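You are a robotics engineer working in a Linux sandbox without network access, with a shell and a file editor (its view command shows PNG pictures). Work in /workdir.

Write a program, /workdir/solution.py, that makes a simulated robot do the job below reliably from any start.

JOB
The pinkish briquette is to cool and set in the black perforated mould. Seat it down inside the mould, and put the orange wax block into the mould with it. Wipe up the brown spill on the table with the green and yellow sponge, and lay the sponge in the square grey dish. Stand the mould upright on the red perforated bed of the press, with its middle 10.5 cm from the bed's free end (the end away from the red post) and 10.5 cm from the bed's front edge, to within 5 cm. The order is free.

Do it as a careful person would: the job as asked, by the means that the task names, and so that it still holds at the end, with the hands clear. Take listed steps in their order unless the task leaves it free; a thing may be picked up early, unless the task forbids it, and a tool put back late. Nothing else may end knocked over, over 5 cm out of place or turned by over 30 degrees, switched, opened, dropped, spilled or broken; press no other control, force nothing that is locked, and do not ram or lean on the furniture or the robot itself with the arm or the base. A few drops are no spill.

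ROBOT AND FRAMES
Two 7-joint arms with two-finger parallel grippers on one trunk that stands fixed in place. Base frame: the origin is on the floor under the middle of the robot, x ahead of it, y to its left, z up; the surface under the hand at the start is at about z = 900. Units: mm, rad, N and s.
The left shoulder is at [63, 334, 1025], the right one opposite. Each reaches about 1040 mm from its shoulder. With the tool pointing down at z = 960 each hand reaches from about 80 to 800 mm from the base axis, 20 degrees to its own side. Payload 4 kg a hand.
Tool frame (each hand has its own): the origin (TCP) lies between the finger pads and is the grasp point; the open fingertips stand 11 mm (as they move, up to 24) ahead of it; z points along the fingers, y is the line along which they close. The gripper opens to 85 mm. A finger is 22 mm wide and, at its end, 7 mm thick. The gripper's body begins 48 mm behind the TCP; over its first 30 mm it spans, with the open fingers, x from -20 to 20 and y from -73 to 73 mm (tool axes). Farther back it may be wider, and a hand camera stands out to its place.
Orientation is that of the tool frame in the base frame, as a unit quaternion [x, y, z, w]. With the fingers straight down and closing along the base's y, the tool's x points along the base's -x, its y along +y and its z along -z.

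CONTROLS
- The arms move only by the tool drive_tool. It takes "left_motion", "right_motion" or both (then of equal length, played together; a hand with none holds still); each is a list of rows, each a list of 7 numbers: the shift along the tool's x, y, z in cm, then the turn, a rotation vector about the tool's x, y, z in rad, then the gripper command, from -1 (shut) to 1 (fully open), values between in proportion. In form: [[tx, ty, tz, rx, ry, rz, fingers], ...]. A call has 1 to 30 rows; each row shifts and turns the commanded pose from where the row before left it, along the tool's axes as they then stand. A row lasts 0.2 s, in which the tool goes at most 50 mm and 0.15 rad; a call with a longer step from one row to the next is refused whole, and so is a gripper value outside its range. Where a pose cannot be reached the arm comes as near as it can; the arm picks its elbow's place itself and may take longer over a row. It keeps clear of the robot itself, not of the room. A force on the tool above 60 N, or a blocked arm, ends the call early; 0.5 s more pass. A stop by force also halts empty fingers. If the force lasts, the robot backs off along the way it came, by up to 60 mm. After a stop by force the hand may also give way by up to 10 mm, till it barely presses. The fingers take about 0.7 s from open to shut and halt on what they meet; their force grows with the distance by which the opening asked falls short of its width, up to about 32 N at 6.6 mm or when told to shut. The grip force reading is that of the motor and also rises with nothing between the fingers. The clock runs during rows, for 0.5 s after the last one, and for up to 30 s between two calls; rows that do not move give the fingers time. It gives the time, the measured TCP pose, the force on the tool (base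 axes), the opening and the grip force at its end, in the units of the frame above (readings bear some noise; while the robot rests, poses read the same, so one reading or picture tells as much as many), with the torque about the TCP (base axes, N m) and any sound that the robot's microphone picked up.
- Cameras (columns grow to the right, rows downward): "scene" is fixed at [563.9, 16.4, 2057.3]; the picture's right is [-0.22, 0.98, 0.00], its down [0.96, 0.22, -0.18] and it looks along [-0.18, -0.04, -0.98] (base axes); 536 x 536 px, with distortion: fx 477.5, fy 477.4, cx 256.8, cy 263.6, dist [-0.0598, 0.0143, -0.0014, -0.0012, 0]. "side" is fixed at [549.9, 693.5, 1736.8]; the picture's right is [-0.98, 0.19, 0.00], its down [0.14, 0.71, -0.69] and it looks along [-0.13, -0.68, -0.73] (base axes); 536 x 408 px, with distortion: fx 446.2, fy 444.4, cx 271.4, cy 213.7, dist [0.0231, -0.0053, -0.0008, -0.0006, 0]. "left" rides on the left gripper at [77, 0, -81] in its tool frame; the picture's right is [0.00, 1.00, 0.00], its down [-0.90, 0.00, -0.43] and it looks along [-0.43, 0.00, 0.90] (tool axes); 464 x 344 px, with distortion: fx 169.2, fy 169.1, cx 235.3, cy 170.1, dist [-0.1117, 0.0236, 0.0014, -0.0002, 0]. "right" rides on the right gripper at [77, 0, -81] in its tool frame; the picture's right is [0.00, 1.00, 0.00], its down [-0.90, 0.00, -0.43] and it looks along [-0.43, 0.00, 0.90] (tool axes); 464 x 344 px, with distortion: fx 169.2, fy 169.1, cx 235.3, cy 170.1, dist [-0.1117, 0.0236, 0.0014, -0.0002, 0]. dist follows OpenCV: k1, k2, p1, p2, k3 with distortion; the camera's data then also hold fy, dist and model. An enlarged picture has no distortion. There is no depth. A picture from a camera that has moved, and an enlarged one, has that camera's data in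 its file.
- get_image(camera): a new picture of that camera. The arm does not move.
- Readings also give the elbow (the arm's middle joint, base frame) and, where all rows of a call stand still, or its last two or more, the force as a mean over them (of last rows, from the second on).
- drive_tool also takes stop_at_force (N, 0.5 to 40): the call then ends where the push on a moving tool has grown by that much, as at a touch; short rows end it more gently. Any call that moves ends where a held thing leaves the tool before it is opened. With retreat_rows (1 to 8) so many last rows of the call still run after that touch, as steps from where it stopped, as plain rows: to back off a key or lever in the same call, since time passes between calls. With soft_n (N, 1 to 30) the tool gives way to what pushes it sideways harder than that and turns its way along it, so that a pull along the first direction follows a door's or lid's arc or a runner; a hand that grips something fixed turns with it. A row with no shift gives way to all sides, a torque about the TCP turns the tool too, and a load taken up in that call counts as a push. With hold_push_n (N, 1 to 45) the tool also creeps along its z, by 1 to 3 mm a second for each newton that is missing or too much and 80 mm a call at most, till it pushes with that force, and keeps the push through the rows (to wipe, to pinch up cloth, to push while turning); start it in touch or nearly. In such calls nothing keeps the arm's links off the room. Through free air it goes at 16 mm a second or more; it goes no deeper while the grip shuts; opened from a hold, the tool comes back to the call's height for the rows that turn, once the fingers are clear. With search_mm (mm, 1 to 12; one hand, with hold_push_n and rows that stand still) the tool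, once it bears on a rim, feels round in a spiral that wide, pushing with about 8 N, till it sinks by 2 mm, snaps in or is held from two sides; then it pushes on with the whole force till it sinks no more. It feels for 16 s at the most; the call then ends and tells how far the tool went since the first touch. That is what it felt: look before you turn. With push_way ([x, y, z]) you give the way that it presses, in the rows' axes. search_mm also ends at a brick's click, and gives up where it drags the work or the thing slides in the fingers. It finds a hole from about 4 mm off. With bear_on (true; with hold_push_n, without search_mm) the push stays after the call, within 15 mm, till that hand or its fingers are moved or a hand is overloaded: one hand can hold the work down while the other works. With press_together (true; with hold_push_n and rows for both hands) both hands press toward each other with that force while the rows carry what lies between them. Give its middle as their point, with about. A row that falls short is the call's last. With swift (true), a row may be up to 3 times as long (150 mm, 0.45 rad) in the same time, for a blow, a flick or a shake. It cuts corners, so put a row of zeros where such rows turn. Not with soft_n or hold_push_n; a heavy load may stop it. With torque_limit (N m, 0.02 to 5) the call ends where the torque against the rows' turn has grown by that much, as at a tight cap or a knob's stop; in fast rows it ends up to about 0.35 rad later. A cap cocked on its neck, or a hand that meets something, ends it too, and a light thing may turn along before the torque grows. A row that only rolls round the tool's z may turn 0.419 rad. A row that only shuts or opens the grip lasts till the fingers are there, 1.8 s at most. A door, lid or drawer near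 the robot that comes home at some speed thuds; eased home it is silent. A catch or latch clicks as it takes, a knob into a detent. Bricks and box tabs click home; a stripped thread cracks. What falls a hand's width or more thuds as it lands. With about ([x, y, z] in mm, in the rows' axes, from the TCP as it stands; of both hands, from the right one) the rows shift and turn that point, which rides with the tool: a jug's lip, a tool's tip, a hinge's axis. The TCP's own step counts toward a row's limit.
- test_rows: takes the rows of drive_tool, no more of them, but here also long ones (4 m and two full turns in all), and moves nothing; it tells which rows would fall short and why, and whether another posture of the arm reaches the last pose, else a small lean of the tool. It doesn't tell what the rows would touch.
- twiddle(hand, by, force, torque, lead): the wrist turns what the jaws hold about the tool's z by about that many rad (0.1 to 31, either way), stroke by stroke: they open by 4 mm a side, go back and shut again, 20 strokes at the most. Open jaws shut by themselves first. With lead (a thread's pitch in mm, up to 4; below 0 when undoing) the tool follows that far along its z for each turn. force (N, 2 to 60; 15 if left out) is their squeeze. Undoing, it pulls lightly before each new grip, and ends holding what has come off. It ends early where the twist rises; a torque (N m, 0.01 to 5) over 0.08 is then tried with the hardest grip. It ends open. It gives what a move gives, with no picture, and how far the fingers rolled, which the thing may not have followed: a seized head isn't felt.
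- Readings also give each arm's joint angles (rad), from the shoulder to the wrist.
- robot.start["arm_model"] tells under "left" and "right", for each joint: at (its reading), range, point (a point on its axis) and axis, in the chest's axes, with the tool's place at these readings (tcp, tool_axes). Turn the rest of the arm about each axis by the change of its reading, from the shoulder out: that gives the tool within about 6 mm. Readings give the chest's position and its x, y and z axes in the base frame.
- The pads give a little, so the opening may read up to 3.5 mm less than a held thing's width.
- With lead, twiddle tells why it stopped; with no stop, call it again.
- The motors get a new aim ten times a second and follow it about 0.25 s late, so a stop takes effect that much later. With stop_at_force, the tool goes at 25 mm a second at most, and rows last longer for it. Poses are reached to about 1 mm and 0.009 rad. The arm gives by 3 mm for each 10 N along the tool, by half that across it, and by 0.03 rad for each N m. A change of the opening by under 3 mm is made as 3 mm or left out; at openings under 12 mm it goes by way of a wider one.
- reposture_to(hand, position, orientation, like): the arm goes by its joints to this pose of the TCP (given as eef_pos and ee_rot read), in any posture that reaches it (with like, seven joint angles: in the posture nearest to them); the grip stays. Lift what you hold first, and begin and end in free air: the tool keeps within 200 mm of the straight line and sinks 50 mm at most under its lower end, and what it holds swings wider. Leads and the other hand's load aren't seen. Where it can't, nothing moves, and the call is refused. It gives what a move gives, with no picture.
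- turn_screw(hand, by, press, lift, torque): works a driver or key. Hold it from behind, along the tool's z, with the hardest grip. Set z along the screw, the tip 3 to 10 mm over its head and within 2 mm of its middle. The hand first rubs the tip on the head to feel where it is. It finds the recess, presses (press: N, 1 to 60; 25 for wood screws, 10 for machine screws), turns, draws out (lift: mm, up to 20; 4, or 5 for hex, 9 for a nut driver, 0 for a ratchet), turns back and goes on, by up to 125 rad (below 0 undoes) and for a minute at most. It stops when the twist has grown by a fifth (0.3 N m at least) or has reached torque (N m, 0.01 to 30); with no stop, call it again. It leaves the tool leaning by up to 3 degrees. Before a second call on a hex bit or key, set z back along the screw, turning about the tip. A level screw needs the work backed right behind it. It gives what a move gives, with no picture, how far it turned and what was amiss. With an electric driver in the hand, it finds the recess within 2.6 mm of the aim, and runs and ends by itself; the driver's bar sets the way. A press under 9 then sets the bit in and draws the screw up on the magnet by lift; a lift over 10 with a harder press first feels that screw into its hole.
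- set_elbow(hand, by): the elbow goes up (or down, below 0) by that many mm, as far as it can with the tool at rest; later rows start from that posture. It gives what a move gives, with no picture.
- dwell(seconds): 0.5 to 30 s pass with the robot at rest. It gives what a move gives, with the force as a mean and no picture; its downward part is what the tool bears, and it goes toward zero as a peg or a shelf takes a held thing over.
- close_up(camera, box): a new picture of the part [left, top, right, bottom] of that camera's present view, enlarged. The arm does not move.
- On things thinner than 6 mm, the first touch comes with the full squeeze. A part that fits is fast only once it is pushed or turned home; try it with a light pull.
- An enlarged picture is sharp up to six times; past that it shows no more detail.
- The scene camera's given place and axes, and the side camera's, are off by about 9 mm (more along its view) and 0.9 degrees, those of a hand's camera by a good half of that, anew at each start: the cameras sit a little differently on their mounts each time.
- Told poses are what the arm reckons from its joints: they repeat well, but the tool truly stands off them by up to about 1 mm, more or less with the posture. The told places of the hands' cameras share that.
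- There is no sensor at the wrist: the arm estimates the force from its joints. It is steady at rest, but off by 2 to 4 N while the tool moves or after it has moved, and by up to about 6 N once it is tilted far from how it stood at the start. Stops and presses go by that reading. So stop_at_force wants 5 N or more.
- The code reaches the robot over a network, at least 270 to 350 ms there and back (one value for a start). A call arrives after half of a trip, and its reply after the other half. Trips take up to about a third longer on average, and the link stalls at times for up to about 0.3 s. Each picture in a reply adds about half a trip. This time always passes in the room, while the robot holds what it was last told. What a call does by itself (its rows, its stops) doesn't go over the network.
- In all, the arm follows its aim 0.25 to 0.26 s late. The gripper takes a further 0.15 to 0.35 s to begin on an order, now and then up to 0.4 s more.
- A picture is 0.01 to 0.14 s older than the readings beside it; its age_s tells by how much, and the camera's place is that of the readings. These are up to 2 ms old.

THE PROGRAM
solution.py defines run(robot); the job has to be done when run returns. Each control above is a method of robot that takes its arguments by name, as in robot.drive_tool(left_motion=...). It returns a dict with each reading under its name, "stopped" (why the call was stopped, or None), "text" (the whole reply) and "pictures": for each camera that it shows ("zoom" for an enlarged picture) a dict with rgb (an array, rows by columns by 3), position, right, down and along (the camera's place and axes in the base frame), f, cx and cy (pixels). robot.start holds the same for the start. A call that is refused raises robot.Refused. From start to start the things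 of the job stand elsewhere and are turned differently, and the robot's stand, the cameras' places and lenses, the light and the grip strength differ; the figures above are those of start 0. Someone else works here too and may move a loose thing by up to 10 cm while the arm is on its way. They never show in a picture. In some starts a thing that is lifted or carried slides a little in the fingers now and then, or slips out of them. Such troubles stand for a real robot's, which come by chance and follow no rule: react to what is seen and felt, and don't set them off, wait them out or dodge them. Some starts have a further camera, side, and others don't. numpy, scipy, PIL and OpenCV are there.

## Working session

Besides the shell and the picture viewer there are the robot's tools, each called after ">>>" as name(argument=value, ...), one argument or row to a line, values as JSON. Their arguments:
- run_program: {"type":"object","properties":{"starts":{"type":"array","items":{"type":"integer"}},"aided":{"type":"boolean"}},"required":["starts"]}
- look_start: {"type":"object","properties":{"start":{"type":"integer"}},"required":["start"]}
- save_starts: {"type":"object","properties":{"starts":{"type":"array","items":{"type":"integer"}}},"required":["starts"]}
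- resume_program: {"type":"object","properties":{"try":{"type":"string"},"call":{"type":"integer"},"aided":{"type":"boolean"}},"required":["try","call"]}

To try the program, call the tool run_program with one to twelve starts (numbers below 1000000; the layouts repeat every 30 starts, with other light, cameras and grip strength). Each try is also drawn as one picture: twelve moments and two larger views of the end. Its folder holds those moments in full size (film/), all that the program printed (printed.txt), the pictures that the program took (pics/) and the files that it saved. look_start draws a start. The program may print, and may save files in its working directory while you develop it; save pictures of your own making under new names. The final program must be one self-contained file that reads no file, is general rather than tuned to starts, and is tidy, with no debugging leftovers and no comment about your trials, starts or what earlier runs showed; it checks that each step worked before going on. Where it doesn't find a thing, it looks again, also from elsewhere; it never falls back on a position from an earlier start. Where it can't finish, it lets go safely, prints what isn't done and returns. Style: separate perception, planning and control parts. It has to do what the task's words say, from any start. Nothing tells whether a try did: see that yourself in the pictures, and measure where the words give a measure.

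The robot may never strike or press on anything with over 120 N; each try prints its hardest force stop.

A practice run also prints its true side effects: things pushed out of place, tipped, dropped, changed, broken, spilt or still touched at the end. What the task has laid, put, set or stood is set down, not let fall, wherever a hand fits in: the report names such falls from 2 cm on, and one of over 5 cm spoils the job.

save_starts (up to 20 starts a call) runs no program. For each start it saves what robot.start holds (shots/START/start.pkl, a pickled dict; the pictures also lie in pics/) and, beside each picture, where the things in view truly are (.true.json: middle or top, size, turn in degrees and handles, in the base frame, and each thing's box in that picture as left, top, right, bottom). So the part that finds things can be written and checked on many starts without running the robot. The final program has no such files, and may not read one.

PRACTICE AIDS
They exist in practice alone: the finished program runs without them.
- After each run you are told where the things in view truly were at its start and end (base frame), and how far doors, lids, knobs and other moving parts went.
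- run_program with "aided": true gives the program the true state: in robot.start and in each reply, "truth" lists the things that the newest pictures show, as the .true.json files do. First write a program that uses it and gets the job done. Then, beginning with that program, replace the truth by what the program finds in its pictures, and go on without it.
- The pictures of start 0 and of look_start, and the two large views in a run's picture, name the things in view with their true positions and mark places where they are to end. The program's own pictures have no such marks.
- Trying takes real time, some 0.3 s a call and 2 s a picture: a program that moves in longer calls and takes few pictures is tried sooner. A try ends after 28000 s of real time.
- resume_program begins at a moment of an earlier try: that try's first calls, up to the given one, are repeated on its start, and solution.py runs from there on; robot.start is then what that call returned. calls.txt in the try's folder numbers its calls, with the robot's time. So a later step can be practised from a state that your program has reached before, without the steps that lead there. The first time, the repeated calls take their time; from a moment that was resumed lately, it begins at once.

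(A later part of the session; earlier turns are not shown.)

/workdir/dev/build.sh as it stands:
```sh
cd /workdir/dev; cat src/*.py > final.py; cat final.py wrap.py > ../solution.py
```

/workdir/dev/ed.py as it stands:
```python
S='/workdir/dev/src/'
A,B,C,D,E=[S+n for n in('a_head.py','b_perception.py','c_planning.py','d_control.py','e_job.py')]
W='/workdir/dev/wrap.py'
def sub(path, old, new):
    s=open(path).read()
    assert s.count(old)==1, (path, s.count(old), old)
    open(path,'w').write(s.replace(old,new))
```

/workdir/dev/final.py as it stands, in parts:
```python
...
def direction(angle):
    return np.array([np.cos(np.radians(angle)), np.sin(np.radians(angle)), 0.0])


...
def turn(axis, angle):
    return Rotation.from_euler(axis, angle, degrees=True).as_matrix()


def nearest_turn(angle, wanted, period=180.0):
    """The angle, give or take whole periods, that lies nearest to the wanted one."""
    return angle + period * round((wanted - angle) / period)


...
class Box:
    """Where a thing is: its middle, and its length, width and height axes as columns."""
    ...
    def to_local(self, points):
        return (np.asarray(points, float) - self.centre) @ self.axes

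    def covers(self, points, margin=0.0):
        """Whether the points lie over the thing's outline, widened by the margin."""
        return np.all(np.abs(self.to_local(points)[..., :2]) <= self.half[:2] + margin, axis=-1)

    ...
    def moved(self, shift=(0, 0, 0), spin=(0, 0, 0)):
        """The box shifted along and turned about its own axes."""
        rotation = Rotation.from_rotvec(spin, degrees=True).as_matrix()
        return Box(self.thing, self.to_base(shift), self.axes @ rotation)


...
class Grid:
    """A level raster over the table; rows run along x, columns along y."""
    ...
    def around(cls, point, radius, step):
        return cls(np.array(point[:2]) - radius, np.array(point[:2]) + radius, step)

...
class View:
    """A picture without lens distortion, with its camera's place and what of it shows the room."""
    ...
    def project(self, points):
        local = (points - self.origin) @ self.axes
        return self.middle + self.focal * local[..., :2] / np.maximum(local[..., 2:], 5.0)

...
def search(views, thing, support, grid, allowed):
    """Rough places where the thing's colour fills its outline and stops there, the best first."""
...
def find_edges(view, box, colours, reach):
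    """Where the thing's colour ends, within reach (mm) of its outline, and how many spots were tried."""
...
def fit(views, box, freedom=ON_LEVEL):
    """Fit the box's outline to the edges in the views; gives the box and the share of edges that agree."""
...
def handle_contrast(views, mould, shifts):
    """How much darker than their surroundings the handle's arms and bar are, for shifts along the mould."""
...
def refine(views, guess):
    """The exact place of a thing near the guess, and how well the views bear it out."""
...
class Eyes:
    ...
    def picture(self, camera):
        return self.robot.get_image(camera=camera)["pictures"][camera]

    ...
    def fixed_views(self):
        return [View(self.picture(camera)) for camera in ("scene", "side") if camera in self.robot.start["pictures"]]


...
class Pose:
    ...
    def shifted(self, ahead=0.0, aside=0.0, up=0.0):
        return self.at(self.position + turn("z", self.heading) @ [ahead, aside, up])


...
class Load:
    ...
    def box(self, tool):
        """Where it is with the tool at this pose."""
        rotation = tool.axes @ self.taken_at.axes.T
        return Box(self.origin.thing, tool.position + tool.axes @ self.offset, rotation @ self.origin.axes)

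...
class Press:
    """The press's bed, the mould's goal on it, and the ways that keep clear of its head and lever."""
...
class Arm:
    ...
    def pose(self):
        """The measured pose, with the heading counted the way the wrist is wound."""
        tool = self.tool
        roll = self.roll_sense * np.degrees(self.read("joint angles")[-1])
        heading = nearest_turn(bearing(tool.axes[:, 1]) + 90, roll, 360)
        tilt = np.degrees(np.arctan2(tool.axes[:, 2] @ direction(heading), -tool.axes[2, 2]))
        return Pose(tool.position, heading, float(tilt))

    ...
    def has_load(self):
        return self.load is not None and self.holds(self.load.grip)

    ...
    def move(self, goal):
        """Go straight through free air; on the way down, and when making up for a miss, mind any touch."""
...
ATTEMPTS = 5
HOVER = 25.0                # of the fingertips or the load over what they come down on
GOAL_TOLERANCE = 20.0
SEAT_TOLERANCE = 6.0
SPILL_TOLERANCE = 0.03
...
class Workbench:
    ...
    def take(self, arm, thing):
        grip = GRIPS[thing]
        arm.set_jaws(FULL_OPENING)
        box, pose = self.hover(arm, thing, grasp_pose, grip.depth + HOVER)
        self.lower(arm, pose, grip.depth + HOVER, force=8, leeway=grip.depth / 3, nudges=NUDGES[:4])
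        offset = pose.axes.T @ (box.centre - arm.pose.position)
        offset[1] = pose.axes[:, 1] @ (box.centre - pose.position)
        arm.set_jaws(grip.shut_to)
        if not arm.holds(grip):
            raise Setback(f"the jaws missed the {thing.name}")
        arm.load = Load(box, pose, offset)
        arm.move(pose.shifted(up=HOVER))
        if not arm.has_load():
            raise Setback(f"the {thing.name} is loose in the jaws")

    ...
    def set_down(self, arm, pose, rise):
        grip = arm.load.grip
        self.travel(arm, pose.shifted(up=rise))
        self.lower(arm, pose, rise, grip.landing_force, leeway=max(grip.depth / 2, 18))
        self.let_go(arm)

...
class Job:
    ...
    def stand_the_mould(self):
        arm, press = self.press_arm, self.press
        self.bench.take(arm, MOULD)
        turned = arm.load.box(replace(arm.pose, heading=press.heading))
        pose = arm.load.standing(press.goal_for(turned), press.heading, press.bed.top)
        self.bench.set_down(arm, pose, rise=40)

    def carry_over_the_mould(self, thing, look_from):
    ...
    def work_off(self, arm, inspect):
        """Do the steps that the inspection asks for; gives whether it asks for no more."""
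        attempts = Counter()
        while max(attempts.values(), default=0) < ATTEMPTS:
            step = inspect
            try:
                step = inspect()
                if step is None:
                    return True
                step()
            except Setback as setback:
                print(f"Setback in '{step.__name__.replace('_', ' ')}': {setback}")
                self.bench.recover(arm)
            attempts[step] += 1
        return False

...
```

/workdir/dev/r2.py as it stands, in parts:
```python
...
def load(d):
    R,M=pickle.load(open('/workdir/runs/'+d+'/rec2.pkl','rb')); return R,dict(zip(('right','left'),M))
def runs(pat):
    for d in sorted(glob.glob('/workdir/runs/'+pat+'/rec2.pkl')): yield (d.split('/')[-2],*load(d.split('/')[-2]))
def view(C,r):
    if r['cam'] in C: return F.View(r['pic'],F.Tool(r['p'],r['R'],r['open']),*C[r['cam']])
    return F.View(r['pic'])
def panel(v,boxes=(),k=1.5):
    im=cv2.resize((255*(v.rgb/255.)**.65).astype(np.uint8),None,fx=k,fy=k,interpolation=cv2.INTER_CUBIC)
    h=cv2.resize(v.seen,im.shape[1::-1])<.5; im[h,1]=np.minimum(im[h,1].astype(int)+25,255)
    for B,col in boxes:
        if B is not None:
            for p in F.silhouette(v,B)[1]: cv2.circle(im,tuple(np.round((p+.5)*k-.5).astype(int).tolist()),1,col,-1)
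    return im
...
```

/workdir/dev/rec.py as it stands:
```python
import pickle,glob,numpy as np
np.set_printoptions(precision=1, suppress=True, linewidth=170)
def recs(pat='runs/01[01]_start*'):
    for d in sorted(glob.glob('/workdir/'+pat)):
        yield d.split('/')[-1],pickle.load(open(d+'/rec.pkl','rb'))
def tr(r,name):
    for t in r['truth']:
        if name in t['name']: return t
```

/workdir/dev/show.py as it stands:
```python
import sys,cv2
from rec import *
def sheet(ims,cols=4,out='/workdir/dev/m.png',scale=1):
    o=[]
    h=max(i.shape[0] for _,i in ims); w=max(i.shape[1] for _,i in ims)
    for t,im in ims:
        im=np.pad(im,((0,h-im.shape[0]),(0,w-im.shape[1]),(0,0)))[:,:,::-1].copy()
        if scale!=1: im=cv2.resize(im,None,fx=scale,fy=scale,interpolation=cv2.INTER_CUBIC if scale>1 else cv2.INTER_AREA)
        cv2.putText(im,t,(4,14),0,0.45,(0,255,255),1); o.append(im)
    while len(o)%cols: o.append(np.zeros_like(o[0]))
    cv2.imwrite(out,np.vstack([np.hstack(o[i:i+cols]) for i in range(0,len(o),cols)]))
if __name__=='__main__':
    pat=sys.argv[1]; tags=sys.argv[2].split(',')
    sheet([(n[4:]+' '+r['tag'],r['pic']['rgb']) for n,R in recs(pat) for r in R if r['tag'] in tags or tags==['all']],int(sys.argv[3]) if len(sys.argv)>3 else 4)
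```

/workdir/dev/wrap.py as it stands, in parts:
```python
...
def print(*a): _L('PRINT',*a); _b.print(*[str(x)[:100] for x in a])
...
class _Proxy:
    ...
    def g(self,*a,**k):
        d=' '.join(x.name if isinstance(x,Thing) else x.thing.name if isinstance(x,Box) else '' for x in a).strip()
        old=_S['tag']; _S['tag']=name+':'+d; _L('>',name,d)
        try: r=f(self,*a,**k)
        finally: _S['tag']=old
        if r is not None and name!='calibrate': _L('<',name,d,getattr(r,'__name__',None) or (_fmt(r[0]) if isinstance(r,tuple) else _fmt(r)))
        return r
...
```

```bash
cd /workdir/dev; python3 - <<'E'
from ed import *
sub(E,'''HOVER = 25.0                # of the fingertips or the load over what they come down on
''','''HOVER = 25.0                # of the fingertips or the load over what they come down on
SKIM = 12.0                 # of a load that is only shifted on the press's bed
''')
sub(E,'''        arm.move(pose.shifted(up=HOVER))
        if not arm.has_load():''','''        arm.move(arm.pose.shifted(up=SKIM if self.press.bed.covers(box.centre) else HOVER))
        if not arm.has_load():''')
sub(E,'''        self.bench.set_down(arm, pose, rise=40)
''','''        self.bench.set_down(arm, pose, rise=SKIM if press.bed.covers(arm.load.origin.centre) else SKIM + HOVER)
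''')
E
cd ..; sh dev/build.sh; grep -A7 -m1 PRINT runs/014_start36/log.txt | cut -c1-170
```

```text
PRINT Setback in 'stand the mould': stopped in row 12 (left hand): the held thing left the tool; the commanded pose is now the measured one
> recover 
   #52 t=105 l rows 2  p [ 639.9  220.1 1090.2] h -0 F [-0.8, 0.5, 1.0] open 19.9 0.0 q [ 0.6  0.4  0.5  1.4 -0.2  0.9 -0.1] 
   #53 t=106 l rows 1  p [ 638.8  220.7 1110.7] h -0 F [0.0, -2.0, 1.1] open 19.9 0.2 q [ 0.6  0.3  0.5  1.4 -0.1  1.  -0.1] 
   #54 t=108 l rows 2  p [ 638.8  220.2 1111.1] h -0 F [-0.2, -0.1, 0.6] open 84.8 0.0 q [ 0.6  0.3  0.5  1.4 -0.1  1.  -0.1] 
> inspect_press 
> find mould
> examine mould
```

>>> resume_program(
  try="014_start36",
  call=54,
  aided=true,
)

```text
start 36: the program crashed; ended at 322 s after 115 calls; force stops 0; side effects: sponge was laid on the spill, not wiped over it; picture: runs/025_start36/film.png
truly, at the start (base frame, mm): wet paper briquette middle [302.0, 330.0, 928.0], turned -3.0 degrees; briquette mould middle [400.0, 80.0, 950.0], turned 0.0 degrees; wax block middle [490.0, 250.0, 911.0], turned -90.0 degrees; sponge middle [457.0, -270.0, 916.0]; clip dish middle [631.0, -368.0, 912.0], turned 166.0 degrees; press loading bed top [680.0, 155.0, 945.0], turned -90.0 degrees; briquette press ram middle [680.0, -95.0, 1092.0], slid to 0.0 (shut -2.0, open 50.0); briquette press lever middle [680.0, 90.0, 1324.0], turned to -0.0 degrees (shut 0.0, open 38.0); rubber glove middle [510.0, 513.0, 1028.0], its own corners [[547.0, 567.0, 973.0], [555.0, 469.0, 973.0], [485.0, 480.0, 952.0], [474.0, 558.0, 975.0]], 35% lying open
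truly, at the end (base frame, mm): wet paper briquette middle [677.0, 174.0, 977.0], turned 91.0 degrees; briquette mould middle [677.0, 154.0, 995.0], turned 90.0 degrees; wax block middle [490.0, 252.0, 911.0], turned -91.0 degrees; sponge middle [457.0, -270.0, 916.0]; clip dish middle [631.0, -368.0, 912.0], turned 166.0 degrees; press loading bed top [680.0, 155.0, 945.0], turned -90.0 degrees; rubber glove middle [510.0, 513.0, 1028.0], its own corners [[547.0, 567.0, 973.0], [555.0, 469.0, 973.0], [485.0, 480.0, 952.0], [474.0, 558.0, 975.0]], 35% lying open; rubber glove middle [545.0, 642.0, 1026.0], its own corners [[546.0, 695.0, 979.0], [490.0, 617.0, 981.0], [545.0, 589.0, 959.0], [592.0, 654.0, 942.0]], 32% lying open; pulp wad middle [615.0, 550.0, 952.0], turned -54.0 degrees; wax marker middle [562.0, -624.0, 913.0], turned -158.0 degrees; pulp wad middle [645.0, 455.0, 952.0], turned -83.0 degrees
truly, parts that move: briquette press ram slides from -2 (shut) to 50 (open) mm: 0 at the start, 0 to 0 on the way, 0 at the end; briquette press lever turns from 0 (shut) to 38 (open) degrees: -0 at the start, -0 to -0 on the way, -0 at the end
t call last):
  File "<frozen runpy>", line 203, in _run_module_as_main
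  File "<frozen runpy>", line 88, in _run_code
  File "solution.py", line 1430, in run
    try: _run(_Proxy(robot))
         ~~~~^^^^^^^^^^^^^^^
  File "solution.py", line 1339, in run
    Job(bench).do(undone)
    ~~~~~~~~~~~~~^^^^^^^^
  File "solution.py", line 1326, in do
    if self.work_off(arm, inspect):
       ~~~~~~~~~~~~~^^^^^^^^^^^^^^
  File "solution.py", line 1314, in work_off
    step()
    ~~~~^^
  File "solution.py", line 1400, in g
    try: r=f(self,*a,**k)
           ~^^^^^^^^^^^^^
  File "solution.py", line 1244, in add_the_wax
    at_rim = self.carry_over_the_mould(WAX, look_from=40)
  File "solution.py", line 1211, in carry_over_the_mould
    bench.take(arm, thing)
    ~~~~~~~~~~^^^^^^^^^^^^
  File "solution.py", line 1400, in g
    try: r=f(self,*a,**k)
           ~^^^^^^^^^^^^^
  File "solution.py", line 1121, in take
    box, pose = self.hover(arm, thing, grasp_pose, grip.depth + HOVER)
                ~~~~~~~~~~^^^^^^^^^^^^^^^^^^^^^^^^^^^^^^^^^^^^^^^^^^^^
  File "solution.py", line 1400, in g
    try: r=f(self,*a,**k)
           ~^^^^^^^^^^^^^
  File "solution.py", line 1093, in hover
    earlier, box = box, self.find(arm, thing)
                        ~~~~~~~~~^^^^^^^^^^^^
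  File "solution.py", line 1400, in g
    try: r=f(self,*a,**k)
           ~^^^^^^^^^^^^^
  File "solution.py", line 1053, in find
    for lead in leads:
                ^^^^^
  File "solution.py", line 1052, in <genexpr>
    (self.scan(views, thing, Grid.workspace(4)) for views in self.wider_views(arm)))
     ~~~~~~~~~^^^^^^^^^^^^^^^^^^^^^^^^^^^^^^^^^
  File "solution.py", line 1017, in scan
    guesses = search(views, thing, TABLE, grid, lambda points: self.on_table(points) & ~bed.covers(points))
  File "solution.py", line 353, in search
    inside, band = (cv2.filter2D(share * seen + doubt * (1 - seen), -1, kernel / kernel.sum())
    ^^^^^^^^^^^^
  File "solution.py", line 353, in <genexpr>
    inside, band = (cv2.filter2D(share * seen + doubt * (1 - seen), -1, kernel / kernel.sum())
                    ~~~~~~~~~~~~^^^^^^^^^^^^^^^^^^^^^^^^^^^^^^^^^^^^^^^^^^^^^^^^^^^^^^^^^^^^^^
cv2.error: OpenCV(4.12.0) :-1: error: (-5:Bad argument) in function 'filter2D'
> Overload resolution failed:
>  - src is not a numpy array, neither a scalar
>  - Expected Ptr<cv::UMat> for argument 'src'
```

```bash
cd /workdir/dev; python3 - <<'E'
from ed import *
sub(B,'''        return [View(self.picture(camera)) for camera in ("scene", "side") if camera in self.robot.start["pictures"]]
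''','''        cameras = ["scene", "side"] if "side" in self.robot.start["pictures"] else ["scene"]
        return [View(self.picture(camera)) for camera in cameras]
''')
sub(E,'''    except Setback as setback:
        print(f"Giving up: {setback}")
''','''    except Exception as error:      # whatever went wrong, the hands must end empty and clear
        print(f"Giving up: {error}")
''')
E
cd ..; sh dev/build.sh; grep -E 'SURVEY|PRINT|^< (find|hover)|STOP' runs/025_start36/log.txt | cut -c1-170 | head -24
```

```text
SURVEY bed press bed [676.3  37.8 922.5] yaw 89.8 ERR [1.3 5.2 0. ] -0.2 tilt None goal [675.2 174.3 945. ] tub 5095
SURVEY mould [393.1 165.9 950. ] yaw 179.5 ERR [ 2.9 10.1 -5. ] -0.5 tilt 14
SURVEY briquette [300.6 331.5 928.5] yaw 87.0 ERR [0.4 1.4 0.5] 0.0 tilt 0
SURVEY None
SURVEY sponge [ 458.7 -270.   916.5] yaw 159.8 ERR [-1.6 -0.6  0.5] 0.9 tilt None
SURVEY dish [ 636.8 -368.2  912.5] yaw 75.9 ERR [-5.7 -1.2  0.5] -0.1 tilt 0
< find mould mould [397.  165.9 950. ] yaw -0.7 ERR [-1.  10.1 -5. ] 179.3 tilt 14
< find mould mould [396.3 166.2 950. ] yaw 179.7 ERR [-0.3  9.8 -5. ] -0.3 tilt 14
< hover mould mould [396.3 166.2 950. ] yaw 179.7 ERR [-0.3  9.8 -5. ] -0.3 tilt 14
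   #53 t=211 l rows 18 {'stop_at_force': 8} p [398.1 212.  984.3] h -1 F [-0.3, -0.6, 4.9] open 40.4 0.0 q [ 0.5 -0.1 -0.   2.3  0.6  0.5 -1. ] STOP stopped in row 18 (le
   #62 t=228 l rows 16 {'stop_at_force': 12} p [ 676.   221.2 1026.9] h -0 F [0.7, -1.4, -2.8] open 4.0 29.3 q [ 0.3  0.4  0.2  1.5  0.   0.7 -0.2] STOP stopped in row 14
< find mould mould [675.1 174.8 995. ] yaw -179.4 ERR [1.9 0.2 0. ] 0.6 tilt 0
< find briquette briquette [302.2 333.8 928.5] yaw 87.5 ERR [ 2.8 -0.1  0.5] 0.5 tilt 0
< hover briquette briquette [302.2 333.8 928.5] yaw 87.5 ERR [ 2.8 -0.1  0.5] 0.5 tilt 0
   #94 t=285 l rows 22 {'stop_at_force': 6} p [ 672.9  174.8 1061.5] h 0 F [-0.7, -0.8, -2.9] open 80.0 31.4 q [ 0.2  0.4 -0.2  1.5  0.4  0.7 -0.6] STOP stopped in row 18
< find mould mould [675.9 173.9 995. ] yaw 180.0 ERR [1.1 0.1 0. ] -0.0 tilt 0
   #105 t=305 l rows 23 {'stop_at_force': 6} p [ 666.2  173.9 1031.7] h -0 F [-0.6, -2.1, 3.1] open 0.0 26.0 q [ 0.2  0.5 -0.2  1.3  0.3  0.9 -0.5] STOP stopped in row 23
< find mould mould [675.8 174.  995. ] yaw -179.7 ERR [ 1.2 -0.   0. ] 0.3 tilt 0
```

>>> resume_program(
  try="014_start36",
  call=54,
  aided=true,
)

```text
start 36: the program ran to its end; ended at 527 s after 230 calls; force stops 0; side effects: none; picture: runs/026_start36/film.png
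truly, at the start (base frame, mm): wet paper briquette middle [302.0, 330.0, 928.0], turned -3.0 degrees; briquette mould middle [400.0, 80.0, 950.0], turned 0.0 degrees; wax block middle [490.0, 250.0, 911.0], turned -90.0 degrees; sponge middle [457.0, -270.0, 916.0]; clip dish middle [631.0, -368.0, 912.0], turned 166.0 degrees; press loading bed top [680.0, 155.0, 945.0], turned -90.0 degrees; briquette press ram middle [680.0, -95.0, 1092.0], slid to 0.0 (shut -2.0, open 50.0); briquette press lever middle [680.0, 90.0, 1324.0], turned to -0.0 degrees (shut 0.0, open 38.0); rubber glove middle [510.0, 513.0, 1028.0], its own corners [[547.0, 567.0, 973.0], [555.0, 469.0, 973.0], [485.0, 480.0, 952.0], [474.0, 558.0, 975.0]], 35% lying open
truly, at the end (base frame, mm): wet paper briquette middle [678.0, 172.0, 977.0], turned 91.0 degrees; briquette mould middle [677.0, 154.0, 995.0], turned 91.0 degrees; wax block middle [679.0, 173.0, 1017.0], turned -179.0 degrees; sponge middle [630.0, -368.0, 920.0]; clip dish middle [631.0, -368.0, 912.0], turned 166.0 degrees; press loading bed top [680.0, 155.0, 945.0], turned -90.0 degrees; rubber glove middle [510.0, 513.0, 1028.0], its own corners [[547.0, 567.0, 973.0], [555.0, 469.0, 973.0], [485.0, 480.0, 952.0], [474.0, 558.0, 975.0]], 35% lying open; rubber glove middle [545.0, 642.0, 1026.0], its own corners [[546.0, 695.0, 979.0], [490.0, 617.0, 981.0], [545.0, 589.0, 959.0], [592.0, 654.0, 942.0]], 32% lying open; pulp wad middle [615.0, 550.0, 952.0], turned -54.0 degrees; wax marker middle [562.0, -624.0, 913.0], turned -158.0 degrees; pulp wad middle [645.0, 455.0, 952.0], turned -83.0 degrees
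truly, parts that move: briquette press ram slides from -2 (shut) to 50 (open) mm: 0 at the start, 0 to 0 on the way, 0 at the end; briquette press lever turns from 0 (shut) to 38 (open) degrees: -0 at the start, -0 to -0 on the way, -0 at the end; wipes tub lid turns from 0 (shut) to 120 (open) degrees: -0 at the start, -0 to -0 on the way, -0 at the end
```

```bash
cd /workdir; grep -hE 'mould filling' runs/02[346]_*/log.txt | awk '{print $3}' | sort | uniq -c | tr '\n' ';'; echo; grep -hE 'briq filling' runs/02[346]_*/log.txt | awk '{print $3}'| sort | uniq -c| tr '\n' ';'; echo; grep -hE 'spill_left' runs/02[346]_*/log.txt | awk '{print $2}'| sort | uniq -c| tr '\n' ';'; echo; python3 - <<'E'
import re,glob,collections,numpy as np
sc=collections.defaultdict(list); er=collections.defaultdict(list)
for f in glob.glob('/workdir/runs/02[346]_*/log.txt')+glob.glob('/workdir/runs/016_*/log.txt'):
    best=None
    for l in open(f):
        if 'picture' in l: best=0
        m=re.search(r'refine .* score (\S+)',l)
        if m and best is not None: best=max(best,float(m[1]))
        m=re.match(r'< (examine|lies_still) (\w+)',l)
        if m: sc[m[1],m[2]].append(best)
        m=re.match(r'< find (\w+).*ERR \[(.*?)\] (\S+)',l)
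        if m: er[m[1]].append([*map(float,m[2].split()[:2]),float(m[3])])
for k,v in sorted(sc.items()): print(k,len(v),np.sort(v)[:6],np.median(v))
for k,v in er.items(): print(k,len(v),np.sort(np.abs(v),axis=0)[-3:].T.tolist())
E
grep -c 'lies_still.*False' runs/02[346]_*/log.txt | grep -v ':0'; grep -c 'picture scene' runs/02[346]_*/log.txt runs/016*/log.txt | grep -v ':0'
```

```text
      1 0.76;      1 0.90;      1 0.91;      2 0.92;      3 0.93;      1 0.94;      3 0.95;      6 0.96;      8 0.97;      9 0.98;     12 0.99;      5 1.00;
     29 0.00;      1 0.89;      1 0.90;      1 0.91;      4 0.92;      2 0.93;      2 0.94;      3 0.95;      5 0.96;      5 0.97;      1 0.98;
     46 0.000;      1 0.005;      1 0.008;      1 0.013;      1 0.041;      1 0.047;      1 0.059;      1 0.629;      1 0.884;      1 0.892;
('examine', 'briquette') 41 [1.82 1.85 1.86 1.87 1.89 1.9 ] 1.94
('examine', 'dish') 75 [1.49 1.58 1.6  1.62 1.63 1.64] 1.86
('examine', 'mould') 253 [1.32 1.34 1.36 1.38 1.39 1.39] 1.61
('examine', 'sponge') 43 [1.8 1.8 1.8 1.8 1.8 1.8] 1.82
('examine', 'wax') 40 [1.44 1.44 1.44 1.47 1.48 1.5 ] 1.56
('lies_still', 'briquette') 41 [1.71 1.74 1.79 1.8  1.82 1.83] 1.9
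('lies_still', 'dish') 37 [1.63 1.65 1.72 1.72 1.72 1.72] 1.84
('lies_still', 'mould') 57 [0. 0. 0. 0. 0. 0.] 1.72
('lies_still', 'sponge') 43 [1.58 1.77 1.8  1.8  1.83 1.86] 2.0
('lies_still', 'wax') 40 [1.09 1.4  1.4  1.44 1.44 1.44] 1.505
mould 253 [[2.8, 2.9, 3.0], [2.2, 9.9, 10.0], [0.9, 1.1, 1.1]]
briquette 41 [[2.8, 2.8, 3.0], [1.4, 1.5, 1.7], [1.0, 1.0, 1.1]]
wax 40 [[1.8, 1.9, 2.2], [1.5, 2.0, 2.2], [1.6, 1.6, 1.8]]
sponge 43 [[1.9, 2.3, 3.2], [1.2, 1.4, 1.9], [0.8, 0.9, 1.0]]
dish 75 [[2.1, 2.4, 2.5], [2.1, 2.1, 3.7], [0.7, 0.8, 0.9]]
runs/023_start65/log.txt:1
runs/023_start75/log.txt:1
runs/024_start101/log.txt:1
runs/026_start36/log.txt:1
runs/023_start70/log.txt:1
runs/023_start76/log.txt:1
runs/024_start100/log.txt:1
runs/024_start106/log.txt:1
runs/016_start46/log.txt:1
runs/016_start62/log.txt:1
```

```bash
cd /workdir; for f in $(grep -lE 'spill_left 0.(0[3-9]|[1-9])' runs/02[346]_*/log.txt); do echo $f; grep -E 'spill_left|PRINT|^> (wipe|lay)' $f | cut -c1-70 | tr '\n' '|'; echo; done; for s in 023_start70 023_start76 016_start62; do echo == $s; grep -B7 'picture scene' runs/$s/log.txt | grep -v ' t=' | cut -c1-130; done; for s in 023_start65 023_start75 024_start101; do grep -B2 'lies_still.*False' runs/$s/log.txt | cut -c1-160; done
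```

```text
runs/023_start67/log.txt
> wipe_the_spill |PRINT Setback in 'wipe the spill': the jaws missed the sponge|      spill_left 0.892 998 [ 446.8 -156.4  900. ]|> wipe_the_spill |      spill_left 0.000 998 [ 446.8 -156.4  900. ]|> lay_the_sponge_in_the_dish |      spill_left 0.000 998 [ 446.8 -156.4  900. ]|
runs/023_start73/log.txt
PRINT Setback in 'stand the mould': stopped in row 3 (left hand): the |> wipe_the_spill |      spill_left 0.059 885 [443.9 -53.2 900. ]|      spill_left 0.047 885 [443.9 -53.2 900. ]|      spill_left 0.041 885 [443.9 -53.2 900. ]|> lay_the_sponge_in_the_dish |      spill_left 0.000 885 [443.9 -53.2 900. ]|
runs/024_start104/log.txt
> wipe_the_spill |PRINT Setback in 'wipe the spill': injected: the held thing left the t|      spill_left 0.884 998 [446.4 -56.5 900. ]|> wipe_the_spill |      spill_left 0.000 998 [446.4 -56.5 900. ]|> lay_the_sponge_in_the_dish |      spill_left 0.000 998 [446.4 -56.5 900. ]|
runs/024_start105/log.txt
> wipe_the_spill |PRINT Setback in 'wipe the spill': injected: the held thing left the t|      spill_left 0.629 1011 [447.5 -56.9 900. ]|> wipe_the_spill |      spill_left 0.000 1011 [447.5 -56.9 900. ]|> lay_the_sponge_in_the_dish |      spill_left 0.000 1011 [447.5 -56.9 900. ]|
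== 023_start70
> add_the_wax 
> take wax block
> hover wax block
> find wax block
   #104 picture scene rec 23
== 023_start76
> add_the_wax 
> take wax block
> hover wax block
> find wax block
   #113 picture scene rec 23
== 016_start62
   #40 picture left rec 12
      refine mould [411.3  74.1 950. ] yaw 87.8 ERR [1.5 0.7 0. ] -1.2 tilt 0 score 0.00 from [409.3  71.7 950. ]
      refine mould [397.7 140.9 950. ] yaw 89.5 ERR [68.  15.5  0. ] 0.5 tilt 0 score 0.00 from [409.3 119.7 950. ]
      refine mould [415.4  62.9 950. ] yaw 79.3 ERR [-9.7 -3.5  0. ] -9.7 tilt 0 score 0.00 from [409.3  23.7 950. ]
      refine mould [409.6  72.8 950. ] yaw 86.5 ERR [0.1 2.4 0. ] -2.5 tilt 0 score 0.00 from [412.3  74.7 950. ]
   #43 picture scene rec 13
   #42 picture left rec 13
      refine mould [389.4   6.  950. ] yaw -102.0 ERR [-1.2 -1.5  0. ] 1.0 tilt 0 score 0.00 from [368.5  67.8 950. ]
< lies_still mould False
   #42 picture left rec 13
      refine mould [486.9 154.8 950. ] yaw -147.7 ERR [-111.1  -38.1    0. ] 29.3 tilt 0 score 0.00 from [436.3 176.  950. ]
< lies_still mould False
   #43 picture left rec 13
      refine mould [461.2  81.4 950. ] yaw 89.8 ERR [-89.6   0.8   0. ] -0.2 tilt 0 score 1.39 from [469.5  80.  950. ]
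< lies_still mould False
```

```bash
cd /workdir; grep -A22 '#40 picture' runs/016_start62/log.txt | cut -c1-140; grep -B3 '#40 picture' runs/016_start62/log.txt | cut -c1-140; cat dev/r2.py; cd dev; python3 r2.py 016_start62 12,14
```

```text
   #40 picture left rec 12
      refine mould [411.3  74.1 950. ] yaw 87.8 ERR [1.5 0.7 0. ] -1.2 tilt 0 score 0.00 from [409.3  71.7 950. ]
      refine mould [397.7 140.9 950. ] yaw 89.5 ERR [68.  15.5  0. ] 0.5 tilt 0 score 0.00 from [409.3 119.7 950. ]
      refine mould [415.4  62.9 950. ] yaw 79.3 ERR [-9.7 -3.5  0. ] -9.7 tilt 0 score 0.00 from [409.3  23.7 950. ]
      refine mould [409.6  72.8 950. ] yaw 86.5 ERR [0.1 2.4 0. ] -2.5 tilt 0 score 0.00 from [412.3  74.7 950. ]
   #41 t=86 l rows 10  p [ 280.2  450.  1107.9] h -90 F [0.3, -2.2, 0.8] open 85.2 0.0 q [-1.8  0.6 -2.1  1.8  0.5  1.7  1.3] 
   #42 t=87 l rows 3  p [ 279.6  448.7 1200.2] h -90 F [0.2, -0.4, -1.4] open 85.2 0.1 q [-1.8  0.5 -2.2  1.5  0.5  1.9  1.3] 
   #43 picture scene rec 13
   #44 picture side rec 14
      refine mould [428.  82. 950.] yaw 88.2 ERR [  9.6 -15.9   0. ] -0.8 tilt 0 score 1.27 from [432.  66. 950.]
      refine mould [350.1 818.5 950. ] yaw 95.1 ERR [744.6  74.9   0. ] 6.1 tilt 0 score 0.00 from [348. 846. 950.]
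      refine mould [330.6 551.1 950. ] yaw 93.3 ERR [476.9  89.7   0. ] 4.3 tilt 0 score 0.00 from [340. 522. 950.]
      refine mould [803.5 298.8 995. ] yaw -163.4 ERR [ 233.  -387.5   45. ] 107.6 tilt 0 score 0.00 from [788. 270. 995.]
      refine mould [806.8 225.7 995. ] yaw 178.3 ERR [ 159.9 -392.    45. ] 89.3 tilt 0 score 0.00 from [836. 262. 995.]
> examine mould
   #45 t=92 l rows 10  p [ 427.4  106.6 1109.7] h 268 F [-1.1, 0.6, 0.0] open 85.2 0.1 q [-0.6  0.5 -1.4  1.5  0.1  1.3  1. ] 
   #46 t=93 l rows 2  p [ 427.1  106.5 1109.9] h 268 F [-0.9, 0.8, 0.2] open 85.2 0.0 q [-0.6  0.5 -1.4  1.5  0.1  1.2  1. ] 
   #47 picture left rec 15
      refine mould [403.   53.2 950. ] yaw 85.9 ERR [-19.6   8.6   0. ] -3.1 tilt 0 score 1.18 from [410.  73. 950.]
      refine mould [412.6 190.6 950. ] yaw 85.9 ERR [118.    1.4   0. ] -3.1 tilt 0 score 0.00 from [410. 121. 950.]
      refine mould [413.3 118.6 950. ] yaw 88.7 ERR [46.  -0.5  0. ] -0.3 tilt 0 score 1.57 from [407.  25. 950.]
      refine mould [402.3  52.6 950. ] yaw 85.5 ERR [-20.2   9.4   0. ] -3.5 tilt 0 score 1.11 from [428.  82. 950.]
   #48 t=100 l rows 25  p [ 413.7   93.8 1110.8] h 88 F [-0.2, -1.5, 0.2] open 85.2 0.0 q [ 0.5  0.5 -0.6  1.1  0.5  1.9 -2.5] 
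   #37 UNWIND left [-0.7  0.4 -1.4  1.4  0.1  1.4  0.9] None
   #38 t=81 l rows 2 {'stop_at_force': 12.0} p [ 412.6   99.  1109.8] h 269 F [0.7, -0.5, 1.1] open 85.2 0.1 q [-0.7  0.5 -1.4  1.6  0.1  1.
   #39 t=82 l rows 2  p [ 412.7   99.  1110.2] h 269 F [0.5, -0.6, 1.3] open 85.2 0.0 q [-0.7  0.5 -1.4  1.6  0.1  1.2  0.9] 
   #40 picture left rec 12
import pickle,glob,sys,types,cv2,numpy as np
import final as F
from show import sheet
from off import truebox,tr,KEY,err,paint
np.set_printoptions(precision=1,suppress=True,linewidth=170)
def load(d):
    R,M=pickle.load(open('/workdir/runs/'+d+'/rec2.pkl','rb')); return R,dict(zip(('right','left'),M))
def runs(pat):
    for d in sorted(glob.glob('/workdir/runs/'+pat+'/rec2.pkl')): yield (d.split('/')[-2],*load(d.split('/')[-2]))
def view(C,r):
    if r['cam'] in C: return F.View(r['pic'],F.Tool(r['p'],r['R'],r['open']),*C[r['cam']])
    return F.View(r['pic'])
def panel(v,boxes=(),k=1.5):
    im=cv2.resize((255*(v.rgb/255.)**.65).astype(np.uint8),None,fx=k,fy=k,interpolation=cv2.INTER_CUBIC)
    h=cv2.resize(v.seen,im.shape[1::-1])<.5; im[h,1]=np.minimum(im[h,1].astype(int)+25,255)
    for B,col in boxes:
        if B is not None:
            for p in F.silhouette(v,B)[1]: cv2.circle(im,tuple(np.round((p+.5)*k-.5).astype(int).tolist()),1,col,-1)
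    return im
if __name__=='__main__':
    R,C=load(sys.argv[1]); ims=[]
    for i in map(int,sys.argv[2].split(',')):
        v=view(C,R[i]); ims.append(('%d %s'%(i,R[i]['tag']),panel(v,k=1.25)))
        if len(sys.argv)>3: ims.append(('',cv2.resize(paint(v),None,fx=1.25,fy=1.25)))
    sheet(ims,min(len(ims),3 if len(sys.argv)<4 else 2))
```

```bash
cd /workdir/dev; python3 r2.py 016_start62 12,15 p; grep -A14 '#48 t=' ../runs/016_start62/log.txt | cut -c1-140
```

```text
   #48 t=100 l rows 25  p [ 413.7   93.8 1110.8] h 88 F [-0.2, -1.5, 0.2] open 85.2 0.0 q [ 0.5  0.5 -0.6  1.1  0.5  1.9 -2.5] 
   #49 t=101 l rows 2  p [ 413.7   94.  1110.9] h 88 F [-0.2, -1.5, 0.0] open 85.2 0.2 q [ 0.5  0.5 -0.6  1.1  0.5  1.9 -2.5] 
   #50 picture left rec 16
      refine mould [413.4  75.6 950. ] yaw 88.4 ERR [ 3.  -1.4  0. ] -0.6 tilt 0 score 1.47 from [410.3  67.6 950. ]
      refine mould [406.   94.5 950. ] yaw 81.0 ERR [21.7  6.4  0. ] -8.0 tilt 0 score 0.00 from [410.3 115.6 950. ]
      refine mould [413.4  75.6 950. ] yaw 88.5 ERR [ 3.  -1.4  0. ] -0.5 tilt 0 score 1.55 from [410.3  19.6 950. ]
      refine mould [408.3 108.6 950. ] yaw 81.3 ERR [35.8  4.3  0. ] -7.7 tilt 0 score 0.00 from [413.3 118.6 950. ]
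   #51 t=108 l rows 24  p [ 413.4  100.3 1109. ] h 269 F [0.9, -0.6, -1.3] open 85.2 0.1 q [-0.4  0.2 -0.8  1.6 -0.3  1.3  1.2] 
   #52 t=110 l rows 2  p [ 413.4  100.1 1109.3] h 269 F [0.2, -0.8, -1.2] open 85.2 0.1 q [-0.4  0.2 -0.8  1.6 -0.3  1.3  1.2] 
   #53 picture left rec 17
      refine mould [412.3  75.6 950. ] yaw 88.6 ERR [ 2.9 -0.2  0. ] -0.4 tilt 0 score 1.54 from [407.4  72.6 950. ]
      refine mould [412.5  75.9 950. ] yaw 88.8 ERR [ 3.2 -0.4  0. ] -0.2 tilt 0 score 0.00 from [410.4 120.6 950. ]
      refine mould [409.6 -24.5 950. ] yaw 88.4 ERR [-97.1   0.7   0. ] -0.6 tilt 0 score 0.00 from [407.4  24.6 950. ]
      refine mould [412.3  75.6 950. ] yaw 88.6 ERR [ 2.9 -0.2  0. ] -0.4 tilt 0 score 1.54 from [413.4  75.6 950. ]
< examine mould mould [412.3  75.6 950. ] yaw 88.6 ERR [ 2.9 -0.2  0. ] -0.4 tilt 0
```

View /workdir/dev/m.png

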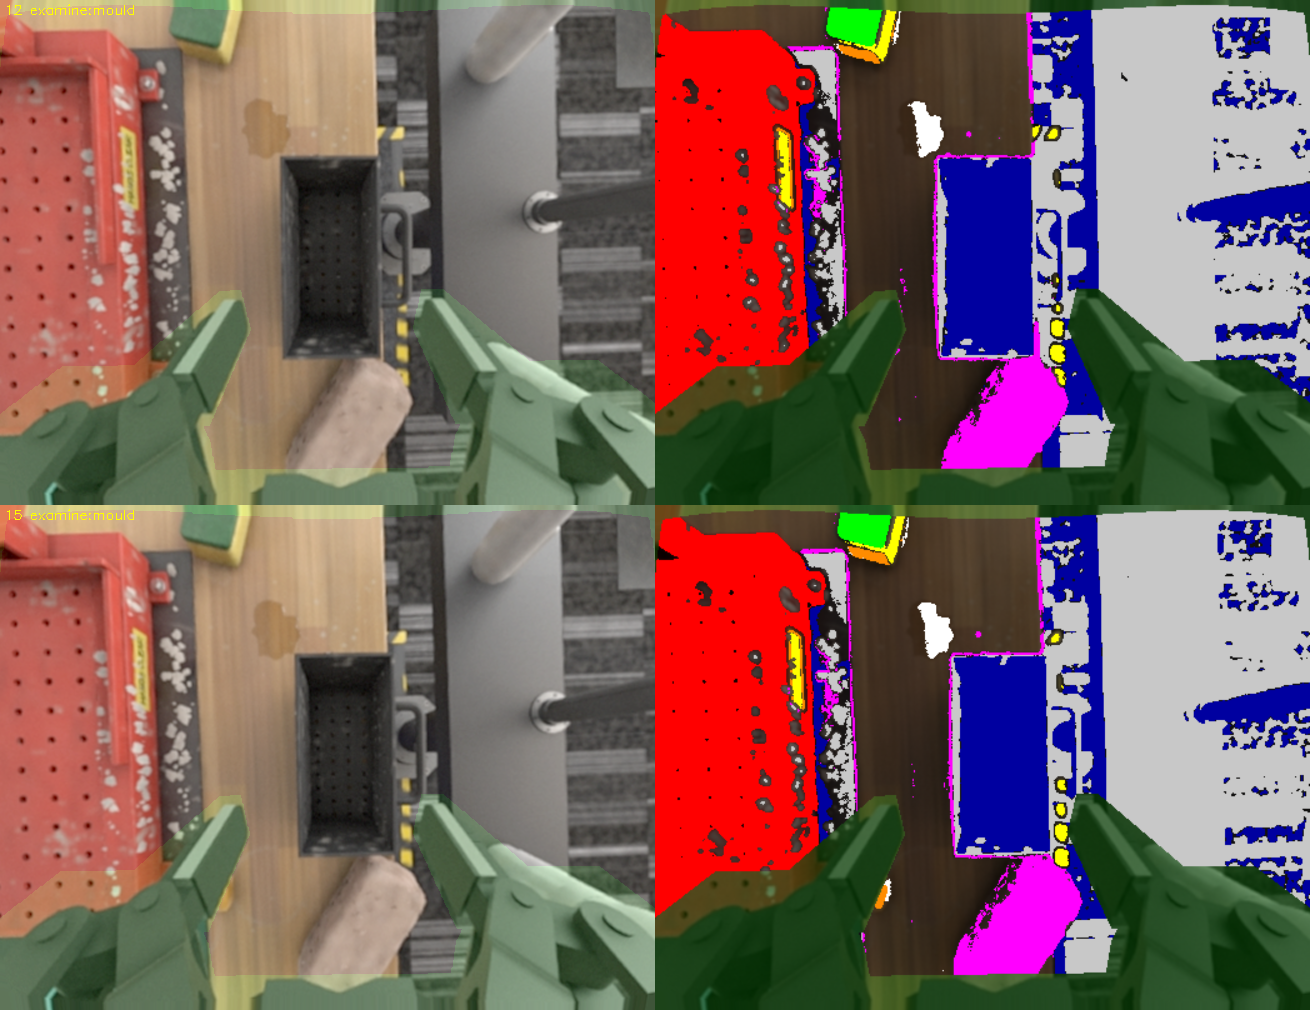

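```bash
cd /workdir/dev; cat off.py | head -30; cat > mb.py <<'E'
# benchmark of mould location on recorded close views
import sys,pickle,os,numpy as np
from r2 import *
from multiprocessing import Pool
def cases():
    out=[]
    for pat in ('013_*','014_*','016_*','023_*','024_*','026_*','03*_*','02[7-9]_*'):
        for name,R,C in runs(pat):
            if len(C)<2: continue
            seen=set(); bed=None
            for i,r in enumerate(R):
                for t in r['truth'] or []:
                    if 'loading' in t['name']: bed=np.array(t['top'])
                t=[t for t in r['truth'] or [] if 'mould' in t['name']]
                if t and r['tag'] in('examine:mould','lies_still:mould') and not t[0].get('tilt') and bed is not None:
                    t=t[0]; T=F.Box(F.MOULD,np.array(t['centre'])+20*F.direction(t['yaw']),F.turn('z',t['yaw']+90))
                    full=sum(1 for u in r['truth'] if ('wet' in u['name'] or 'wax b' in u['name']) and u['centre'][2]>960)
                    key=(r['tag'],full,*np.round(r['p']/8).tolist())
                    if key in seen: continue
                    seen.add(key); out.append((name,i,r['tag'][:4],full,r,C,T.centre,T.axes,bed))
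    return out
def one(c):
    name,i,tag,full,r,C,cen,ax,bedtop=c; T=F.Box(F.MOULD,cen,ax); v=[view(C,r)]
    rng=np.random.default_rng(i); g=T.moved((*rng.normal(0,2.5,2),0),(0,0,rng.normal(0,1)))
    if tag=='exam':
        bed=F.Box(F.BED,bedtop+[-2,-118.5,-22.5],F.turn('z',90)); head=F.Press(bed).head; grid=F.Grid.around(g.centre,240,3)
        on=lambda p:(p[...,0]>bedtop[0]-EDGE.get(name,480))&~bed.covers(p)
        gs=F.search(v,F.MOULD,900,grid,on)+F.search(v,F.MOULD,945,grid,lambda p:bed.covers(p)&~head.covers(p,30))+[g]
    else: gs=[g]
    res=[F.refine(v,x) for x in gs]; b,s=max(res,key=lambda x:x[1])
    e=[*T.to_local(b.centre),F.nearest_turn(b.yaw,T.yaw,360)-T.yaw]
    return name,i,tag,full,cen[2]>970,s,np.array(e)
EDGE={}
if __name__=='__main__':
    if not os.path.exists('mb.pkl') or len(sys.argv)>1: pickle.dump(cases(),open('mb.pkl','wb'))
    cs=pickle.load(open('mb.pkl','rb'))
    with Pool(2) as p: out=p.map(one,cs,chunksize=10)
    for tag in('exam','lies'):
      for bed in(0,1):
        o=[x for x in out if x[2]==tag and x[4]==bed]; ok=[x for x in o if x[5]>1]
        if not ok: continue
        E=np.abs([x[6] for x in ok]); print(tag,'bed' if bed else 'table',len(o),'missed',len(o)-len(ok),'score p2 %.2f'%np.percentile([x[5] for x in ok],2),'p95',np.percentile(E,95,axis=0))
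    for x in out:
        if x[5]<=1 or abs(x[6][0])>5 or abs(x[6][1])>4 or abs(x[6][2])>1 or abs(x[6][3])>3: print(*x[:5],'%.2f'%x[5],x[6])
E
time OMP_NUM_THREADS=1 python3 mb.py new
```

```text
from rec import *
import final as F, cv2, os, types
from show import sheet
def tool(r): return types.SimpleNamespace(position=r['p'],axes=r['R'],opening=r['open']) if r['cam'] in('left','right') else None
def setup(n,R):
    f=f'/workdir/dev/cache_{n}.pkl'
    if os.path.exists(f): return pickle.load(open(f,'rb'))
    C={}
    for side in('left','right'):
        V=[F.View(r['pic'],tool(r)) for r in R if r['tag']=='cal' and r['cam']==side]
        m,k=F.calibrate_mount(V); C[side]=(m,np.median([v.wood for v in V],0)); print(n,side,m,k)
    pickle.dump(C,open(f,'wb')); return C
def view(C,r):
    if r['cam'] in C: return F.View(r['pic'],tool(r),*C[r['cam']])
    return F.View(r['pic'])
def truebox(t):
    nm=t['name']
    if 'mould' in nm: return F.Box(F.MOULD,np.array(t['centre'])+20*F.direction(t['yaw']),F.turn('z',t['yaw']+90))
    if 'wet' in nm: return F.Box(F.BRIQUETTE,np.array(t['centre']),F.turn('z',t['yaw']+90))
    if 'wax b' in nm: return F.Box(F.WAX,np.array(t['centre']),F.turn('z',t['yaw']))
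    if 'dish' in nm: return F.Box(F.DISH,np.array(t['centre']),F.turn('z',t['yaw']))
    if 'loading' in nm: return F.Box(F.BED,np.array(t['top'])+[1.5,-118.5,-22.5],F.turn('z',90))
    if 'sponge' in nm:
        c=np.array(t['corners'])[:,:2]; e=max([c[1]-c[0],c[2]-c[1]],key=np.linalg.norm)
        return F.Box(F.SPONGE,np.array(t['centre']),F.turn('z',np.degrees(np.arctan2(e[1],e[0]))))
KEY={F.MOULD:'mould',F.BRIQUETTE:'wet',F.WAX:'wax b',F.DISH:'dish',F.BED:'loading',F.SPONGE:'sponge'}
def err(b,t):
    per=90 if b.thing is F.DISH else 180
    return np.r_[t.to_local(b.centre),F.nearest_turn(b.yaw,t.yaw,per)-t.yaw]
def paint(v):
exam table 78 missed 1 score p2 1.20 p95 [2.9 1.5 0.  1.1]
exam bed 182 missed 1 score p2 1.34 p95 [2.1 1.5 0.  0.6]
lies table 68 missed 1 score p2 1.46 p95 [4.  1.6 0.  0.9]
lies bed 15 missed 2 score p2 1.21 p95 [24.1  1.3  0.   1. ]
013_start33 18 lies 1 True 0.00 [ -26.2  -13.9    0.  -170. ]
013_start33 30 exam 2 True 0.00 [ 42.8 170.8 -45.    0. ]
013_start33 48 lies 2 True 0.00 [ 15.  -11.5   0.   12.6]
013_start35 18 lies 1 True 1.22 [-55.1  -0.1   0.   -0.3]
014_start37 14 exam 0 False 1.18 [ 4.4 -0.8  0.   5.5]
014_start41 13 lies 0 False 1.75 [ -0.9  -0.5   0.  179.8]
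016_start36 14 exam 0 False 1.13 [   0.2   22.1    0.  -179.3]
016_start62 12 exam 0 False 0.00 [ 0.7  1.5  0.  -1.9]
016_start62 15 exam 0 False 1.21 [44.7  4.5  0.  -1.9]
016_start62 18 lies 0 False 1.69 [  1.7  -0.7   0.  179.7]
023_start65 13 lies 0 False 0.00 [-1.2 -1.4  0.   1. ]
real	1m1.313s
user	1m52.364s
sys	0m1.268s
```

```bash
cd /workdir/dev; cat > mv.py <<'E'
import sys,pickle
from r2 import *
cs={(c[0],c[1]):c for c in pickle.load(open('mb.pkl','rb'))}
ims=[]
for a in sys.argv[1:]:
    n,i=a.split(':'); name,i,tag,full,r,C,cen,ax,bed=cs[n,int(i)]; T=F.Box(F.MOULD,cen,ax); v=view(C,r); k=2.2
    b,ag=F.fit([v],T); print(a,'plain',T.to_local(b.centre),'%.1f'%(b.yaw-T.yaw),'%.2f'%ag,'handle',[(np.argmax(x+y)-80,round(float((x+y).max()),2),round(float(x[np.argmax(x+y)]),2),round(float(x[80]),2),round(float(y[80]),2)) for x,y in (F.handle_contrast([v],bb,np.arange(-80.,81)) for bb in (T,T.moved(spin=(0,0,180))))])
    im=panel(v,[],k)
    for cols,reach,col in((F.BLACK,9,(255,0,0)),(F.DARK,6,(0,255,255))):
        for p in F.find_edges(v,T,cols,reach)[1]: cv2.circle(im,tuple(np.round((p+.5)*k-.5).astype(int).tolist()),1,col,-1)
    c=(v.project(cen+[0,0,50])*k).astype(int); im=np.pad(im,((300,300),(300,300),(0,0)))[c[1]+300-240:c[1]+300+240,c[0]+300-200:c[0]+300+200]
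    ims.append((a,np.ascontiguousarray(im)))
sheet(ims,3)
E
python3 mv.py 014_start37:14 016_start36:14 016_start62:12 016_start62:15 023_start65:13 014_start41:13
```

```text
014_start37:14 plain [10.9 11.   0. ] 0.8 0.25 handle [(np.int64(-2), 2.31, 1.13, 0.98, 1.19), (np.int64(-70), 0.32, 0.41, -0.0, -0.11)]
016_start36:14 plain [ 0.2 22.1  0. ] 0.8 0.31 handle [(np.int64(3), 1.34, 0.51, 0.23, 0.77), (np.int64(-80), -0.06, -0.01, -0.0, -0.12)]
016_start62:12 plain [ 0.9 13.8  0. ] 0.6 0.36 handle [(np.int64(3), 0.48, 0.46, 0.19, -0.01), (np.int64(-77), -0.04, -0.01, -0.03, -0.05)]
016_start62:15 plain [ 1.1 -0.3  0. ] -0.2 0.75 handle [(np.int64(45), 0.58, 0.36, 0.3, 0.01), (np.int64(78), -0.02, -0.02, -0.03, -0.07)]
023_start65:13 plain [-0.8 -1.3  0. ] 1.2 0.69 handle [(np.int64(-2), 1.73, 0.81, 0.75, 0.72), (np.int64(-80), 0.0, 0.0, -0.02, -0.2)]
014_start41:13 plain [-0.9 -0.5  0. ] -0.2 0.77 handle [(np.int64(-80), 0.0, 0.0, 0.0, 0.0), (np.int64(-24), 0.06, 0.01, 0.0, 0.0)]
```

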